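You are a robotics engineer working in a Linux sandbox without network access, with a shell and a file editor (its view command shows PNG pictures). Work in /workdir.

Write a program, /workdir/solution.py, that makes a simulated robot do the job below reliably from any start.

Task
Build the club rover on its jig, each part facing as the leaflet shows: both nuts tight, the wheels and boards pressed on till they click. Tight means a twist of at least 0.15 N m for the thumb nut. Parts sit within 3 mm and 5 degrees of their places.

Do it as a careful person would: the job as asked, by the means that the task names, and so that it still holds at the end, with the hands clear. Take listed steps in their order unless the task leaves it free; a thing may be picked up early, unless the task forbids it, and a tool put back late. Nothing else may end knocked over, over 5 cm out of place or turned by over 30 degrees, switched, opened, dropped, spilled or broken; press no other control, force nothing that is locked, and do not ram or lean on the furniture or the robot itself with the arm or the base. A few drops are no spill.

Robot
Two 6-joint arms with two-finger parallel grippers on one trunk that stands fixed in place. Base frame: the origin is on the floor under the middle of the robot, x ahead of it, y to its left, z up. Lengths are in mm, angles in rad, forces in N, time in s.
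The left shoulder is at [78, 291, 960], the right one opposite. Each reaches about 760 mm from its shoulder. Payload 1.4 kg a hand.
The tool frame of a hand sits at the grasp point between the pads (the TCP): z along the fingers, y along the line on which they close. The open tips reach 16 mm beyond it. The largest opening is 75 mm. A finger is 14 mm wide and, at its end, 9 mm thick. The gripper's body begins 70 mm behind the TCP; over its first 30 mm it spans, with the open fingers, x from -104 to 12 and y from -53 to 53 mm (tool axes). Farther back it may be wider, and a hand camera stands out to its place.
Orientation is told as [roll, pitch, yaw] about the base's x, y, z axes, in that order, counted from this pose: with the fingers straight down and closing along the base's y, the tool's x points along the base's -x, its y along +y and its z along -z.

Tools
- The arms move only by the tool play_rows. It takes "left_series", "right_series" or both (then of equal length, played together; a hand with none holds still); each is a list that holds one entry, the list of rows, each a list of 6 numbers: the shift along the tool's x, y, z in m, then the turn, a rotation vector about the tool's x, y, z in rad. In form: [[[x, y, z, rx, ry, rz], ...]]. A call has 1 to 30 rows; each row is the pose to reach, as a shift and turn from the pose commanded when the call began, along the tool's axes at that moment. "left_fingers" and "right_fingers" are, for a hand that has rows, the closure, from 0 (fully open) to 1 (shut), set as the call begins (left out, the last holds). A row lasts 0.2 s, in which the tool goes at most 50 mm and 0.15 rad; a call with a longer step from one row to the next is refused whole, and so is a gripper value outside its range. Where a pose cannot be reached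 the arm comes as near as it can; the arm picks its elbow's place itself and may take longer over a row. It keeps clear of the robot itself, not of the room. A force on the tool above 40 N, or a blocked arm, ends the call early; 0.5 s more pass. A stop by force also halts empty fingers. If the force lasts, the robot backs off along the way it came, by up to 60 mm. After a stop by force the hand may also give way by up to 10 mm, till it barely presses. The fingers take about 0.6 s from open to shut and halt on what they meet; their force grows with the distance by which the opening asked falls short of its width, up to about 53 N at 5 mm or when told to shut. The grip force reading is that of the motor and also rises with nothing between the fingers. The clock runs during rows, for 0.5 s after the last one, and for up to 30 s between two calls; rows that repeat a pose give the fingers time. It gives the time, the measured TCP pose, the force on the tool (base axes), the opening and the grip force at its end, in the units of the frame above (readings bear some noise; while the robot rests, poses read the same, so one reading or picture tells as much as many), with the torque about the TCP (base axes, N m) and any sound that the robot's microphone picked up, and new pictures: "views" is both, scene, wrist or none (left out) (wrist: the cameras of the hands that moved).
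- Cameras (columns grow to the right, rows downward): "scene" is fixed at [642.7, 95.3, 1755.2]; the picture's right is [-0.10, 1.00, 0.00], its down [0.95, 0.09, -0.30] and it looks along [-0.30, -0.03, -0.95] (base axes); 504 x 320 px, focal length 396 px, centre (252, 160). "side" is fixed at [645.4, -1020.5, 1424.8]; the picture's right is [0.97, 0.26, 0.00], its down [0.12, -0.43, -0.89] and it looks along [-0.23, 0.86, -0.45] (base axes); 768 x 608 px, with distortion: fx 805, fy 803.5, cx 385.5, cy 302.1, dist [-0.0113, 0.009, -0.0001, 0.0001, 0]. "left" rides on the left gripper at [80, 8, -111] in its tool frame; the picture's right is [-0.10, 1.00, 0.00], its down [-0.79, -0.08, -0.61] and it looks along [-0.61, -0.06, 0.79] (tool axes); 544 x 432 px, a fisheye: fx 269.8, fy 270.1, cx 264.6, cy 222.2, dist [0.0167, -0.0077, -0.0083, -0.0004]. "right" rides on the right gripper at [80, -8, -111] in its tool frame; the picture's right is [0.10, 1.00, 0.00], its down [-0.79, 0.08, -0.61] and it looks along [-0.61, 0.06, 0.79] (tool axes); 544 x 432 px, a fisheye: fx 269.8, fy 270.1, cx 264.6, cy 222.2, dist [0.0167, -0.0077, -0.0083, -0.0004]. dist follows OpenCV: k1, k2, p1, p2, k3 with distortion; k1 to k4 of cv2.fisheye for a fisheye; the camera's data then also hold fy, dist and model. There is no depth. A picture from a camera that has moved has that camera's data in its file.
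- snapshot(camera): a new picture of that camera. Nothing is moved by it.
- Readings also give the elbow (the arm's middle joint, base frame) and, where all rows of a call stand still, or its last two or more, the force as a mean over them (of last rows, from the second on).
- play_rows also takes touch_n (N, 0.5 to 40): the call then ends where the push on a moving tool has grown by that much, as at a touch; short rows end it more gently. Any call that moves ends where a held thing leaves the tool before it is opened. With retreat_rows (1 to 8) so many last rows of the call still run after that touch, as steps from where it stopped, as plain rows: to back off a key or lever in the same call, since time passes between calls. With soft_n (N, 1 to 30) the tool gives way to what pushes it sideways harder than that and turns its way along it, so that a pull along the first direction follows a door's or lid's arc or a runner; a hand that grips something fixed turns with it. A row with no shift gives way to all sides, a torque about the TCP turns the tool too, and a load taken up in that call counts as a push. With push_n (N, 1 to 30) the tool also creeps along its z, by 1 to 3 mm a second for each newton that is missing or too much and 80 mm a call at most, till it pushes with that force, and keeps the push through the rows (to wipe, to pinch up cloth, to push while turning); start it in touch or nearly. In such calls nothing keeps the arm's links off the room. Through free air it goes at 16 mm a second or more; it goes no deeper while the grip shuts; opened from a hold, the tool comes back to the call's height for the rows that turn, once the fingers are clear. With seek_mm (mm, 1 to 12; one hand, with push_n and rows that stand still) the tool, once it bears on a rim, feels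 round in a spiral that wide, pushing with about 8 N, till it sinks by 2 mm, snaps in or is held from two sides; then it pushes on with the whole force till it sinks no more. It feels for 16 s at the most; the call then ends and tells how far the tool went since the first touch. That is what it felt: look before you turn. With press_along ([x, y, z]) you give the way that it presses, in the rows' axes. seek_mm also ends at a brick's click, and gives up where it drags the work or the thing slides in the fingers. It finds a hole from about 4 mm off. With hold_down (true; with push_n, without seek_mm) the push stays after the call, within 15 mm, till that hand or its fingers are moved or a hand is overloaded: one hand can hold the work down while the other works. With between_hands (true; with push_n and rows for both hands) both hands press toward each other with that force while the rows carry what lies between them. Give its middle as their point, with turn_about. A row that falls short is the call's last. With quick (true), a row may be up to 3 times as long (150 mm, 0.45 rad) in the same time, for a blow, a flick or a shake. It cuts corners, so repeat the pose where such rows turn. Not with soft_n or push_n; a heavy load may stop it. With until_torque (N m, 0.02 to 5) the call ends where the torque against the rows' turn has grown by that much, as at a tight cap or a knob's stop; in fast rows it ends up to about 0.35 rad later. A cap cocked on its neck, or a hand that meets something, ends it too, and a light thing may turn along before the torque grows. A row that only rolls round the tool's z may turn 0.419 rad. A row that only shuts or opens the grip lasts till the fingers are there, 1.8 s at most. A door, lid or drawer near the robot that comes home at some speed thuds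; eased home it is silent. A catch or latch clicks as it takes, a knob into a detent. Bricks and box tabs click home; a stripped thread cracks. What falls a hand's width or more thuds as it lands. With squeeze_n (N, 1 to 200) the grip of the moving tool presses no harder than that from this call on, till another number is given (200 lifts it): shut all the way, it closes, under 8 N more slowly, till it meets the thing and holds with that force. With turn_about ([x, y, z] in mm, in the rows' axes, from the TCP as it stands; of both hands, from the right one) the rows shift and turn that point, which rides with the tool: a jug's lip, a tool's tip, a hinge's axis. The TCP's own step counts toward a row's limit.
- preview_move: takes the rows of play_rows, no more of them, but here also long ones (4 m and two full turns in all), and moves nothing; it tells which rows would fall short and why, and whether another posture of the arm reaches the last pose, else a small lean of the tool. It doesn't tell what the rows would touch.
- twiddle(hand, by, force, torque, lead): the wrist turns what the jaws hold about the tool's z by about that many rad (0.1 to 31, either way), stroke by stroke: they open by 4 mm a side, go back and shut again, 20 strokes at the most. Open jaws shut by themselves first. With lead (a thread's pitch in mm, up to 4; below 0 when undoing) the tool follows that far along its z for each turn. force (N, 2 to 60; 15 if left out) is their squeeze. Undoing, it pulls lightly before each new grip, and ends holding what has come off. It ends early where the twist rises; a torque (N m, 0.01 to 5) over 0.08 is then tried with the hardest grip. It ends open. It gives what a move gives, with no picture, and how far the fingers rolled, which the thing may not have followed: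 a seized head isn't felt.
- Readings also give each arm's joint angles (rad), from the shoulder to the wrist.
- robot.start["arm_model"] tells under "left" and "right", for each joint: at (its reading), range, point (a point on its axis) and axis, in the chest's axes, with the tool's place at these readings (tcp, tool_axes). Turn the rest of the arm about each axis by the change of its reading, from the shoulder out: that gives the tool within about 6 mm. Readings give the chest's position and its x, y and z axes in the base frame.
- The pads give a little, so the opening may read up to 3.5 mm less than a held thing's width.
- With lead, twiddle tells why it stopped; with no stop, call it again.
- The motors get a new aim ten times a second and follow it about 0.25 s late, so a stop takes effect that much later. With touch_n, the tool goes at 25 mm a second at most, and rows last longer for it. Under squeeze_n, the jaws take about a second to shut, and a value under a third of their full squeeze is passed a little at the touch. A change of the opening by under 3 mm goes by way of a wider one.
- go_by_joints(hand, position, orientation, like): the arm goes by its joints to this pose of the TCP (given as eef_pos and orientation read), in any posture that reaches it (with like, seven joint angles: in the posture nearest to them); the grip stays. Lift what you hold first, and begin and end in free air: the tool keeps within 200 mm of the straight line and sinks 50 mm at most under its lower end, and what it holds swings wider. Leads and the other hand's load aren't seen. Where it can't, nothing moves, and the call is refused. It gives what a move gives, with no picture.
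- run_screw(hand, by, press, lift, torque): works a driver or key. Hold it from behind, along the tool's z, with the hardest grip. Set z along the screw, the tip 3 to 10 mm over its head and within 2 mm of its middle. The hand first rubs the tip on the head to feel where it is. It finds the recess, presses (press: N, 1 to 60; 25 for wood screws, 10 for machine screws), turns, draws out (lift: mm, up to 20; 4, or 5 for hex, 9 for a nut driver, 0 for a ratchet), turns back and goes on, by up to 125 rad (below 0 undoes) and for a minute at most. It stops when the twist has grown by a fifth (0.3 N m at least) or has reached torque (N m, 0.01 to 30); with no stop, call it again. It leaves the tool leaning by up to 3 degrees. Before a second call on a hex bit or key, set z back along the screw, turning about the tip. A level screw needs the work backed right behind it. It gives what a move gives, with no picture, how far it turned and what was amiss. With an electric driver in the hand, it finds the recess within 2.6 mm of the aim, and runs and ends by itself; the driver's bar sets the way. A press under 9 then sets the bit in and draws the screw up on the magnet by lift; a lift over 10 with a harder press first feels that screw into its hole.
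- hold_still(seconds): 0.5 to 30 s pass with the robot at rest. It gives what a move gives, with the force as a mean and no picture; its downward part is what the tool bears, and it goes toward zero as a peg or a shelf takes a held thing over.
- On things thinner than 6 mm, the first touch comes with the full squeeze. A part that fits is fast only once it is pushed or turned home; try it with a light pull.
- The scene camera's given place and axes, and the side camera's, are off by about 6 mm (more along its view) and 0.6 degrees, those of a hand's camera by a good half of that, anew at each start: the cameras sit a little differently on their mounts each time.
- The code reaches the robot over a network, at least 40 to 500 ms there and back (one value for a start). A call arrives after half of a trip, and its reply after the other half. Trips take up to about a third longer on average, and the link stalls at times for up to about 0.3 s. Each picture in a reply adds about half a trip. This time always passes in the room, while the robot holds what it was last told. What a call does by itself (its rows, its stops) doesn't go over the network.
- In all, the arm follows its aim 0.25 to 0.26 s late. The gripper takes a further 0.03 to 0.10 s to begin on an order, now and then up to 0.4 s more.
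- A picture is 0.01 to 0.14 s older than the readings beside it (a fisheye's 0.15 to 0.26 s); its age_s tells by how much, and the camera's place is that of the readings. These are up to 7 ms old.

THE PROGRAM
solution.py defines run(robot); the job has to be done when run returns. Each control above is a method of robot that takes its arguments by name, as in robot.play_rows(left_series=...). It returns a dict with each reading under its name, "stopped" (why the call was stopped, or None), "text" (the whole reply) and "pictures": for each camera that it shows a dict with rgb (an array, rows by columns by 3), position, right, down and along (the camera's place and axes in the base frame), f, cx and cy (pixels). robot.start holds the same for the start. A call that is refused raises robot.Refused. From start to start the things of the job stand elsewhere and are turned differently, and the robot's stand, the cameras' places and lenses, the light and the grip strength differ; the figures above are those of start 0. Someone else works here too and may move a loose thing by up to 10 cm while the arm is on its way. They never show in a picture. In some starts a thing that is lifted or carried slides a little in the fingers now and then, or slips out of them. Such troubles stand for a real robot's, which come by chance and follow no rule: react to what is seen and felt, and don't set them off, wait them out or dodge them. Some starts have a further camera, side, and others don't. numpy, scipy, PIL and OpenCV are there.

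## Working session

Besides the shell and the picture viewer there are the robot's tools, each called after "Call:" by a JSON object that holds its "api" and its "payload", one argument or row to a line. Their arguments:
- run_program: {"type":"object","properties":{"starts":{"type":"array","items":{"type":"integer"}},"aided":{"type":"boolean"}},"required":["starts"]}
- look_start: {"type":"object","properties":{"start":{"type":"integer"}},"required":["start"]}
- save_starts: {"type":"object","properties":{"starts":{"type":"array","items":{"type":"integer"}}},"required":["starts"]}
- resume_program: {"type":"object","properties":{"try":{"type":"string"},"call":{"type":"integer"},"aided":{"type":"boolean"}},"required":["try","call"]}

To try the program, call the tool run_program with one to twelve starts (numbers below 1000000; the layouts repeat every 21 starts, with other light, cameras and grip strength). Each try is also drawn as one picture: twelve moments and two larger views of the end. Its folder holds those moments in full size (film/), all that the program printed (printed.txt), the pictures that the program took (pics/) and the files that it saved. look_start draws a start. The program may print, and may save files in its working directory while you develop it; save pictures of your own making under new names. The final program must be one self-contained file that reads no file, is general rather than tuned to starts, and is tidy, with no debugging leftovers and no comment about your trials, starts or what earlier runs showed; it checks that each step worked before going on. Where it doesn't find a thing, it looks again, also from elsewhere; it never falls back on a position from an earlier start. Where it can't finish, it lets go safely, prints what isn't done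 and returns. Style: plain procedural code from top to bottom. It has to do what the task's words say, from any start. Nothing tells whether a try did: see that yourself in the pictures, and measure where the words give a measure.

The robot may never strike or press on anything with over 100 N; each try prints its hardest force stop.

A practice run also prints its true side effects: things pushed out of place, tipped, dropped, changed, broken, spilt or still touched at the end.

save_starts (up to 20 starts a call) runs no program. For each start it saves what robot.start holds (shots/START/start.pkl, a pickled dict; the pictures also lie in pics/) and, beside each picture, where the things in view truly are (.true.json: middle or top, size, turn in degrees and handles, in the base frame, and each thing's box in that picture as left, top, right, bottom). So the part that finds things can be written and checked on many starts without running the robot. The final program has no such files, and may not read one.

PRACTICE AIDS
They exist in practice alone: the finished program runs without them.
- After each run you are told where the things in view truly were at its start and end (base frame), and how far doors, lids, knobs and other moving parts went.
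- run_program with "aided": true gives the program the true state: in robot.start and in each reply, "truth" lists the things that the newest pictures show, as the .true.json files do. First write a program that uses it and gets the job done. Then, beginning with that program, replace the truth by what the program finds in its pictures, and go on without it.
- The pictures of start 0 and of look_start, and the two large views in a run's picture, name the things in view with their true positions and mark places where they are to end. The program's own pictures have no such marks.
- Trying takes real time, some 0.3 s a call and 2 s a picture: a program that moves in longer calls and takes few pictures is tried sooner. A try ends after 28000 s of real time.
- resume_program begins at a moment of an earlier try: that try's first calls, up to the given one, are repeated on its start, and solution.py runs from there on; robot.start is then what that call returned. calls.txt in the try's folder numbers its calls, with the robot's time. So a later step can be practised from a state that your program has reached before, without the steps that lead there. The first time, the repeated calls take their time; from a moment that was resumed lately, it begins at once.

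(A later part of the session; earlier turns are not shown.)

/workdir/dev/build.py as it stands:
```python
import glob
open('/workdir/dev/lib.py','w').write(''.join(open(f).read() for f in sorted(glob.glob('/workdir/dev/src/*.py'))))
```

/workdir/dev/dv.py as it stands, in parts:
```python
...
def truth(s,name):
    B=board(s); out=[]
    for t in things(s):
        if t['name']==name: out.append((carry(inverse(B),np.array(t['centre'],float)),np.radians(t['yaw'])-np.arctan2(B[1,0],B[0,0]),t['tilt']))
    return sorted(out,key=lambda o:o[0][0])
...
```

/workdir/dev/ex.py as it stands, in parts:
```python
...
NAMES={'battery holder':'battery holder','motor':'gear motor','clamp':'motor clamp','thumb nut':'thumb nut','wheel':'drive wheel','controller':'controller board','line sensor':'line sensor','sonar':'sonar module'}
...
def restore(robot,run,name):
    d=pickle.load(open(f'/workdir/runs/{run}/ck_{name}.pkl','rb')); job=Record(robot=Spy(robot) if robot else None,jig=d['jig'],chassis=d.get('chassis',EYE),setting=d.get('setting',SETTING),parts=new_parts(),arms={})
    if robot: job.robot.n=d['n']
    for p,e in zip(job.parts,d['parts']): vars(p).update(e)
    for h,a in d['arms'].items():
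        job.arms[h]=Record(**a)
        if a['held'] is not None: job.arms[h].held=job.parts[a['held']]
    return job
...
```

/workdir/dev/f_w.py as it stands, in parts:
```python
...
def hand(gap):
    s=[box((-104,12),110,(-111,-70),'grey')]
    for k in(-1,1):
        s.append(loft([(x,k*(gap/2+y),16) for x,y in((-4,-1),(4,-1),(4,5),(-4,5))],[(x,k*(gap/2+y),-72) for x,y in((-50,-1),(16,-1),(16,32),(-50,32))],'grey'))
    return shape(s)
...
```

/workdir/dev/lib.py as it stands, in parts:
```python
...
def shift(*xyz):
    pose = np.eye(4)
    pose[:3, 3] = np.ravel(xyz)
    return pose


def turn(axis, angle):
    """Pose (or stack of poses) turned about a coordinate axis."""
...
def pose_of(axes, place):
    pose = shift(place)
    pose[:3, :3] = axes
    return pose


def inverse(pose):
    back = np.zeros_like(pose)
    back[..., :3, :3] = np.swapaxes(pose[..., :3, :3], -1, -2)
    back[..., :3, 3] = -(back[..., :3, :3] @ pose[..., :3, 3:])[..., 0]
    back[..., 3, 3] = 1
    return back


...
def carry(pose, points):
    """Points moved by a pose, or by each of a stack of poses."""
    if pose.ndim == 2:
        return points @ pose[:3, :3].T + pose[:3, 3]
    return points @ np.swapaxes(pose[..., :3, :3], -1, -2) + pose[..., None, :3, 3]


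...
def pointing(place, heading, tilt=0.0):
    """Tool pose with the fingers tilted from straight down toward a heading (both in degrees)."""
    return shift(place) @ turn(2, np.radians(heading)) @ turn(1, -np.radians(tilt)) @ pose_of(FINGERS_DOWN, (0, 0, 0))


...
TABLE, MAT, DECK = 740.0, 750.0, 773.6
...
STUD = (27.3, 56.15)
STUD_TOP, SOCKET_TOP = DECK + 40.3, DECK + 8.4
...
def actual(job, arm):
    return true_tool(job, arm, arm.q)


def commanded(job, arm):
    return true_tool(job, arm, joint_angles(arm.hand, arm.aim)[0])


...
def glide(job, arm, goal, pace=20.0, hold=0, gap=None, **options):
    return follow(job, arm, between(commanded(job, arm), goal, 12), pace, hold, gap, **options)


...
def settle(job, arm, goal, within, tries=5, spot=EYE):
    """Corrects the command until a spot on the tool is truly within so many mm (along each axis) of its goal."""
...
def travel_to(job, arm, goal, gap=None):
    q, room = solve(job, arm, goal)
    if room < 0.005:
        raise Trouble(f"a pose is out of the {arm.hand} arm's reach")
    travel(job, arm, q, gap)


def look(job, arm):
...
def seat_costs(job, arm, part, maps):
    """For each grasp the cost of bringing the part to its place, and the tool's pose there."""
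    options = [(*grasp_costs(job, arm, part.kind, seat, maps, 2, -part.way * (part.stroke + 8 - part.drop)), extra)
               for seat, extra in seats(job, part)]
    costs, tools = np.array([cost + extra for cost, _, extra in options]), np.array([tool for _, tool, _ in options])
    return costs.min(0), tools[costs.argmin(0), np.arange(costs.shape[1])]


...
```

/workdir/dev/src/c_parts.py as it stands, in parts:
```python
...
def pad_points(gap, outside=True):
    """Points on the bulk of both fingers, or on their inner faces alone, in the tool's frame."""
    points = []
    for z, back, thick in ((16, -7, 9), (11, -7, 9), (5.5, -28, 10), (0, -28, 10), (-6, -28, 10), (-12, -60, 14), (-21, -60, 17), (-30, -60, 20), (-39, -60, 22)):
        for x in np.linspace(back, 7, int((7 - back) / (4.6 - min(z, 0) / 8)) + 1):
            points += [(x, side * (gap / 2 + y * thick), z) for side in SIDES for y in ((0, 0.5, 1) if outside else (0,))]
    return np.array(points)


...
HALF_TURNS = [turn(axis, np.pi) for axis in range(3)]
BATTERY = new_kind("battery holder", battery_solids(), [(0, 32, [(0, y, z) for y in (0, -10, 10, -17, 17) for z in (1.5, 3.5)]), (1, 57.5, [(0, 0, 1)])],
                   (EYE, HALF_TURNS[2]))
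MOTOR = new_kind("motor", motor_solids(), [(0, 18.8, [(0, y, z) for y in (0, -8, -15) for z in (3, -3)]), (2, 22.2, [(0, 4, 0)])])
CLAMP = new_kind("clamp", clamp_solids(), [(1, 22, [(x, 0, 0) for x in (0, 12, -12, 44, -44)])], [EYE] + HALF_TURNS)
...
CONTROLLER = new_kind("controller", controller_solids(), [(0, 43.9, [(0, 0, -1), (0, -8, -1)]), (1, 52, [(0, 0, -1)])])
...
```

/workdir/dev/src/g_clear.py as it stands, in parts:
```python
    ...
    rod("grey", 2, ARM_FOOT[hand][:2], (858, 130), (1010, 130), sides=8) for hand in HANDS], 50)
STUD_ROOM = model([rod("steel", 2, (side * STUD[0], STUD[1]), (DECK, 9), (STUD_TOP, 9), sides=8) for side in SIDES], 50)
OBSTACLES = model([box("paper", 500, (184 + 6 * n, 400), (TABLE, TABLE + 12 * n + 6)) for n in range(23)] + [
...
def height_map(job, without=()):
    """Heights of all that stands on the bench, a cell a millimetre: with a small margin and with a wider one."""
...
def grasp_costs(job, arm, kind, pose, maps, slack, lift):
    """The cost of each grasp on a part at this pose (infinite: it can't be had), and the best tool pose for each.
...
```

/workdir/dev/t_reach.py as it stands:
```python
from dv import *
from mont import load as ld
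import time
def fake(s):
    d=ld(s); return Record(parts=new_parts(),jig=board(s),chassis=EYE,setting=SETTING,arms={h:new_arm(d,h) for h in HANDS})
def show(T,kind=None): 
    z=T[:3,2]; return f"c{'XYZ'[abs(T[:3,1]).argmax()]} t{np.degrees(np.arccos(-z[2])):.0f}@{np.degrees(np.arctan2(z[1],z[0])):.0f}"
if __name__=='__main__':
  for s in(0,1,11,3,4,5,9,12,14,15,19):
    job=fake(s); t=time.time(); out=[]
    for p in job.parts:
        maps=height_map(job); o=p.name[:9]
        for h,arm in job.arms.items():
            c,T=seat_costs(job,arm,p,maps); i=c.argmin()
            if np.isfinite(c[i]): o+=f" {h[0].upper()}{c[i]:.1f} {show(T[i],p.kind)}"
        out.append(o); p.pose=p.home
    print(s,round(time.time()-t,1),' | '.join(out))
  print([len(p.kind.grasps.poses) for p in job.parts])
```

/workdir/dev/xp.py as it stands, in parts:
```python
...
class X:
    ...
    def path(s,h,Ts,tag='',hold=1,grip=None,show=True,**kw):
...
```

```bash
cd /workdir; cat > solution.py <<'E'
import sys; sys.path.insert(0,'/workdir/dev')
from ex import *
def run(robot):
    job=restore(robot,'012_start19','0'); arm=job.arms['left']; job.robot.loud=False
    top=np.array([STUD[0],STUD[1],STUD_TOP]); R=pointing((0,0,0),90,0); gap=20
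    sg=np.sign(R[0,1])*-1
    def at(x,y,z): return shift(top)@R@shift(-x,-sg*(gap/2+y),-z)
    travel_to(job,arm,at(0,4,35),gap); look(job,arm)
    for x,y in [(-29,4),(-30,4),(-31,4),(-32,4),(-33,4),(-34,4),(-35,4),(-22,10),(-22,11),(-22,12),(-22,13)]:
        glide(job,arm,at(x,y,10)if x!=-29 else at(x,y,24),20); settle(job,arm,at(x,y,9),(.6,.6,2),3); look(job,arm); p0=carry(inverse(actual(job,arm)),top)
        glide(job,arm,shift(0,0,-13)@commanded(job,arm),3); p=carry(inverse(actual(job,arm)),top)
        print((x,y),np.round([p0[0],sg*p0[1]-arm.gap/2,p0[2]],1),np.round([p[0],sg*p[1]-arm.gap/2,p[2]],1))
        glide(job,arm,at(x,y,12),20)
    for x,y in [(-42,4),(-55,4),(-20,15)]:
        glide(job,arm,at(x,y,12),20);glide(job,arm,at(x,y,-3),20); settle(job,arm,at(x,y,-3),(.6,.6,2),2)
        glide(job,arm,shift(0,0,-19)@commanded(job,arm),4); p=carry(inverse(actual(job,arm)),top)
        print((x,y),np.round([p[0],sg*p[1]-arm.gap/2,p[2]],1))
        glide(job,arm,at(x,y,12),20)
E
```

```text
(no output)
```

Call:
{"api": "resume_program", "payload": {
  "try": "012_start19",
  "call": 18
}}

```text
start 19: the program ran to its end; ended at 115 s after 82 calls; force stops 0; side effects: none; picture: runs/020_start19/film.png
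truly, at the start (base frame, mm): battery holder middle [569.0, 185.0, 760.0], turned -67.0 degrees; gear motor middle [351.0, 336.0, 761.0], turned 80.0 degrees; gear motor middle [351.0, 23.0, 761.0], turned 99.0 degrees; motor clamp middle [346.0, 440.0, 762.0], turned -90.0 degrees; thumb nut middle [430.0, 324.0, 757.0], turned 31.0 degrees; thumb nut middle [384.0, 550.0, 749.0], turned 176.0 degrees; drive wheel middle [490.0, 340.0, 778.0], turned 180.0 degrees; drive wheel middle [490.0, 20.0, 778.0], turned 0.0 degrees; controller board middle [486.0, -80.0, 772.0], turned -90.0 degrees; line sensor middle [311.0, -178.0, 762.0], turned 133.0 degrees; sonar module middle [612.0, -113.0, 748.0], turned 102.0 degrees; rover chassis middle [425.0, 180.0, 787.0], turned -90.0 degrees; green work board middle [416.0, 180.0, 757.0], turned -90.0 degrees; knurled nut middle [519.0, -245.0, 757.0], turned 180.0 degrees; rover leaflet middle [712.0, 201.0, 873.0], turned -90.0 degrees
truly, at the end (base frame, mm): battery holder middle [569.0, 185.0, 760.0], turned -67.0 degrees; gear motor middle [351.0, 336.0, 761.0], turned 80.0 degrees; gear motor middle [351.0, 23.0, 761.0], turned 99.0 degrees; motor clamp middle [346.0, 440.0, 762.0], turned -90.0 degrees; thumb nut middle [430.0, 324.0, 757.0], turned 31.0 degrees; thumb nut middle [384.0, 550.0, 749.0], turned 176.0 degrees; drive wheel middle [490.0, 340.0, 778.0], turned 180.0 degrees; drive wheel middle [490.0, 20.0, 778.0], turned 0.0 degrees; controller board middle [486.0, -80.0, 772.0], turned -90.0 degrees; line sensor middle [311.0, -178.0, 762.0], turned 133.0 degrees; sonar module middle [612.0, -113.0, 748.0], turned 102.0 degrees; rover chassis middle [425.0, 180.0, 787.0], turned -90.0 degrees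; green work board middle [416.0, 180.0, 757.0], turned -90.0 degrees; rover leaflet middle [712.0, 201.0, 873.0], turned -90.0 degrees; knurled nut middle [519.0, -245.0, 757.0], turned 180.0 degrees; red banana plug middle [520.0, 560.0, 746.0], turned 94.0 degrees
(-29, 4) [-28.7   2.6   9.5] [-27.3   3.4   6.2]
(-30, 4) [-27.8   4.5  10.7] [-29.8   4.3   5.1]
(-31, 4) [-31.3   3.8   8.1] [-31.8   4.3   5.2]
(-32, 4) [-32.6   3.4   7.8] [-31.4   3.6   5. ]
(-33, 4) [-33.4   3.1   8.4] [-31.2   4.4   4.9]
(-34, 4) [-31.9   4.   10.4] [-30.6   4.9   5.3]
(-35, 4) [-35.2   4.2   8.3] [-35.6   5.2   2. ]
(-22, 10) [-21.8   9.8   9.3] [-22.3  10.5   5. ]
(-22, 11) [-22.    9.9   8.1] [-19.8  11.5   5.1]
(-22, 12) [-21.7  12.3   9.4] [-19.2  13.8   1.2]
(-22, 13) [-21.9  13.    8. ] [-21.7  14.5   1.8]
(-42, 4) [-41.8   3.2 -13.4]
(-55, 4) [-56.1   4.  -21.9]
(-20, 15) [-18.5  14.8 -13.3]
```

```bash
cd /workdir/dev; export OMP_NUM_THREADS=1 OPENBLAS_NUM_THREADS=1
cat > sub.py <<'E'
def sub(f,a,b):
    p='/workdir/dev/src/'+f; s=open(p).read(); assert a in s,(f,a); open(p,'w').write(s.replace(a,b))
def cut(f,a,b,new):
    p='/workdir/dev/src/'+f; s=open(p).read(); i=s.index(a); j=s.index(b,i+1) if b else len(s); open(p,'w').write(s[:i]+new+s[j:])
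E
python3 - <<'E'
from sub import *
cut('c_parts.py','    for z, back, thick in','        for x in','''    for z, back, thick in ((16, -7, 9), (11, -7, 9), (5.5, -31, 10), (-1, -31, 10), (-7, -31, 10), (-13, -52, 16), (-22, -52, 17),
                           (-30, -62, 22), (-39, -62, 22)):
''')
sub('c_parts.py','for y in (0, -10, 10, -17, 17) for z in (1.5, 3.5)','for y in (0, -15, 15, -22, 22) for z in (1.5, 3.5)')
sub('c_parts.py','for y in (0, -8, -15) for z in (3, -3)','for y in (0, -13, -19, -25) for z in (3, -3)')
sub('g_clear.py','(DECK, 9), (STUD_TOP, 9)','(DECK, 8), (STUD_TOP, 8)')
E
python3 build.py
cat > t_dir.py <<'E'
from t_reach import *
from ex import *
def sets(c,T,g):
    ok=np.isfinite(c); 
    if not ok.any(): return '-'
    t=np.degrees(np.arccos(-T[ok,2,2])); return f'{ok.sum()}[{t.min():.0f}-{t.max():.0f}]'
for s in (0,1,3,4,5,9,11,12,14,15,19):
    job=fake(s); out=[]
    for p in job.parts[:9]:
        c,a,t=truth(s,NAMES[p.kind.name])[max(p.side,0)]
        p.pose=shift(c)@(turn(2,a) if p.kind in(BATTERY,CONTROLLER) else pose_of(p.home[:3,:3],(0,0,0)))@shift(-p.kind.middle)
    for p in job.parts[:4]:
        maps=height_map(job,[p]); o=p.name[:7]
        for arm in job.arms.values():
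            a,A=grasp_costs(job,arm,p.kind,p.pose,maps,5,(0,0,25)); b,B=seat_costs(job,arm,p,maps)
            o+=f' {arm.hand[0]}:{sets(a,A,0)}/{sets(b,B,0)}/{np.isfinite(a+b).sum()}'
        out.append(o); p.pose=p.home
    print(s,' | '.join(out))
E
python3 t_dir.py
```

```text
0 battery l:652[0-50]/54[0-35]/54 r:630[0-55]/2[35-35]/2 | left mo l:103[0-25]/52[0-60]/2 r:6[15-20]/16[35-60]/0 | right m l:-/60[0-60]/0 r:101[10-55]/16[35-60]/13 | clamp l:24[10-25]/544[0-60]/0 r:20[20-50]/-/0
1 battery l:670[0-50]/12[0-35]/12 r:22[50-55]/-/0 | left mo l:159[0-55]/20[5-55]/18 r:-/2[55-55]/0 | right m l:149[0-55]/23[5-60]/20 r:156[0-55]/18[30-60]/15 | clamp l:472[0-50]/740[0-60]/440 r:-/92[36-60]/0
3 battery l:600[0-55]/6[25-35]/6 r:46[50-55]/48[0-35]/0 | left mo l:112[5-55]/19[25-60]/16 r:-/-/0 | right m l:138[0-55]/20[20-60]/15 r:294[0-55]/67[0-60]/55 | clamp l:164[10-50]/-/0 r:-/352[5-60]/0
4 battery l:526[0-50]/6[25-35]/6 r:184[20-45]/74[0-35]/8 | left mo l:148[0-55]/22[10-60]/19 r:-/62[0-60]/0 | right m l:50[0-10]/22[10-60]/1 r:69[0-30]/70[0-60]/3 | clamp l:336[0-50]/272[8-41]/152 r:4[45-45]/496[0-60]/4
5 battery l:590[0-55]/-/0 r:-/6[25-35]/0 | left mo l:142[0-55]/14[40-60]/11 r:117[0-55]/21[15-60]/18 | right m l:-/-/0 r:161[0-55]/21[10-60]/19 | clamp l:512[0-55]/4[60-60]/0 r:144[20-50]/604[4-60]/132
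9 battery l:600[0-55]/6[25-35]/6 r:-/-/0 | left mo l:159[0-55]/22[10-60]/19 r:-/8[50-60]/0 | right m l:98[10-55]/20[20-60]/17 r:151[0-55]/18[30-60]/15 | clamp l:472[0-50]/480[6-60]/344 r:-/20[26-60]/0
11 battery l:480[0-55]/4[30-35]/4 r:-/6[25-35]/0 | left mo l:156[0-55]/20[20-60]/17 r:62[25-55]/18[30-60]/15 | right m l:34[40-55]/15[35-60]/11 r:157[0-55]/21[15-60]/18 | clamp l:504[0-55]/156[17-60]/112 r:20[40-50]/300[9-60]/16
12 battery l:516[0-55]/-/0 r:72[45-55]/6[25-35]/0 | left mo l:150[0-55]/18[30-60]/15 r:90[10-55]/20[20-60]/17 | right m l:-/9[50-60]/0 r:158[0-55]/22[10-60]/19 | clamp l:512[0-55]/24[26-60]/16 r:80[30-50]/448[6-60]/76
14 battery l:672[0-55]/6[25-35]/6 r:492[0-55]/4[30-35]/4 | left mo l:156[0-55]/21[15-60]/18 r:29[40-55]/14[40-60]/10 | right m l:65[25-55]/19[25-60]/16 r:156[0-55]/20[20-60]/17 | clamp l:460[0-55]/336[8-60]/224 r:-/132[17-60]/0
15 battery l:556[0-50]/40[0-35]/28 r:392[0-55]/2[35-35]/0 | left mo l:315[0-55]/60[0-60]/57 r:106[5-55]/16[35-60]/13 | right m l:-/4[55-60]/0 r:86[15-55]/16[35-60]/13 | clamp l:244[0-40]/332[6-60]/44 r:240[10-50]/-/0
19 battery l:150[15-40]/24[0-35]/6 r:-/-/0 | left mo l:109[0-40]/23[5-60]/4 r:-/-/0 | right m l:109[0-40]/23[5-60]/4 r:103[0-40]/17[30-60]/0 | clamp l:452[0-50]/740[0-60]/432 r:-/128[31-60]/0
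```

```bash
cd /workdir; ls; ls dev dev/src; wc -l dev/src/*.py; ls runs | tail -8
```

```text
dev
pics
runs
shots
solution.py
start0
v
dev:
V.pkl
V2.pkl
W.pkl
__pycache__
ba.pkl
ba.py
ba2.pkl
ba2.py
build.py
c2.py
cam.py
ch.pkl
crop.py
dv.py
ex.py
f_ch.py
f_g.py
f_g2.py
f_g3.py
f_k.py
f_p.py
f_w.py
f_w2.py
kin.py
lib.py
mfit.py
mont.py
o1.py
o2.py
src
sub.py
t_cal.py
t_cal2.py
t_dir.py
t_jig.py
t_m.py
t_reach.py
tab.py
tri.py
vis.py
vw.py
xp.py

dev/src:
a_geom.py
b_solid.py
c_models.py
c_parts.py
d_track.py
e_calib.py
g_clear.py
h_move.py
i_find.py
j_handle.py
  203 dev/src/a_geom.py
  108 dev/src/b_solid.py
   72 dev/src/c_models.py
  143 dev/src/c_parts.py
   72 dev/src/d_track.py
  182 dev/src/e_calib.py
   66 dev/src/g_clear.py
  205 dev/src/h_move.py
   39 dev/src/i_find.py
  106 dev/src/j_handle.py
 1196 total
016_start19
017_start11
017_start19
018_start11
018_start19
019_start11
019_start8
020_start19
```

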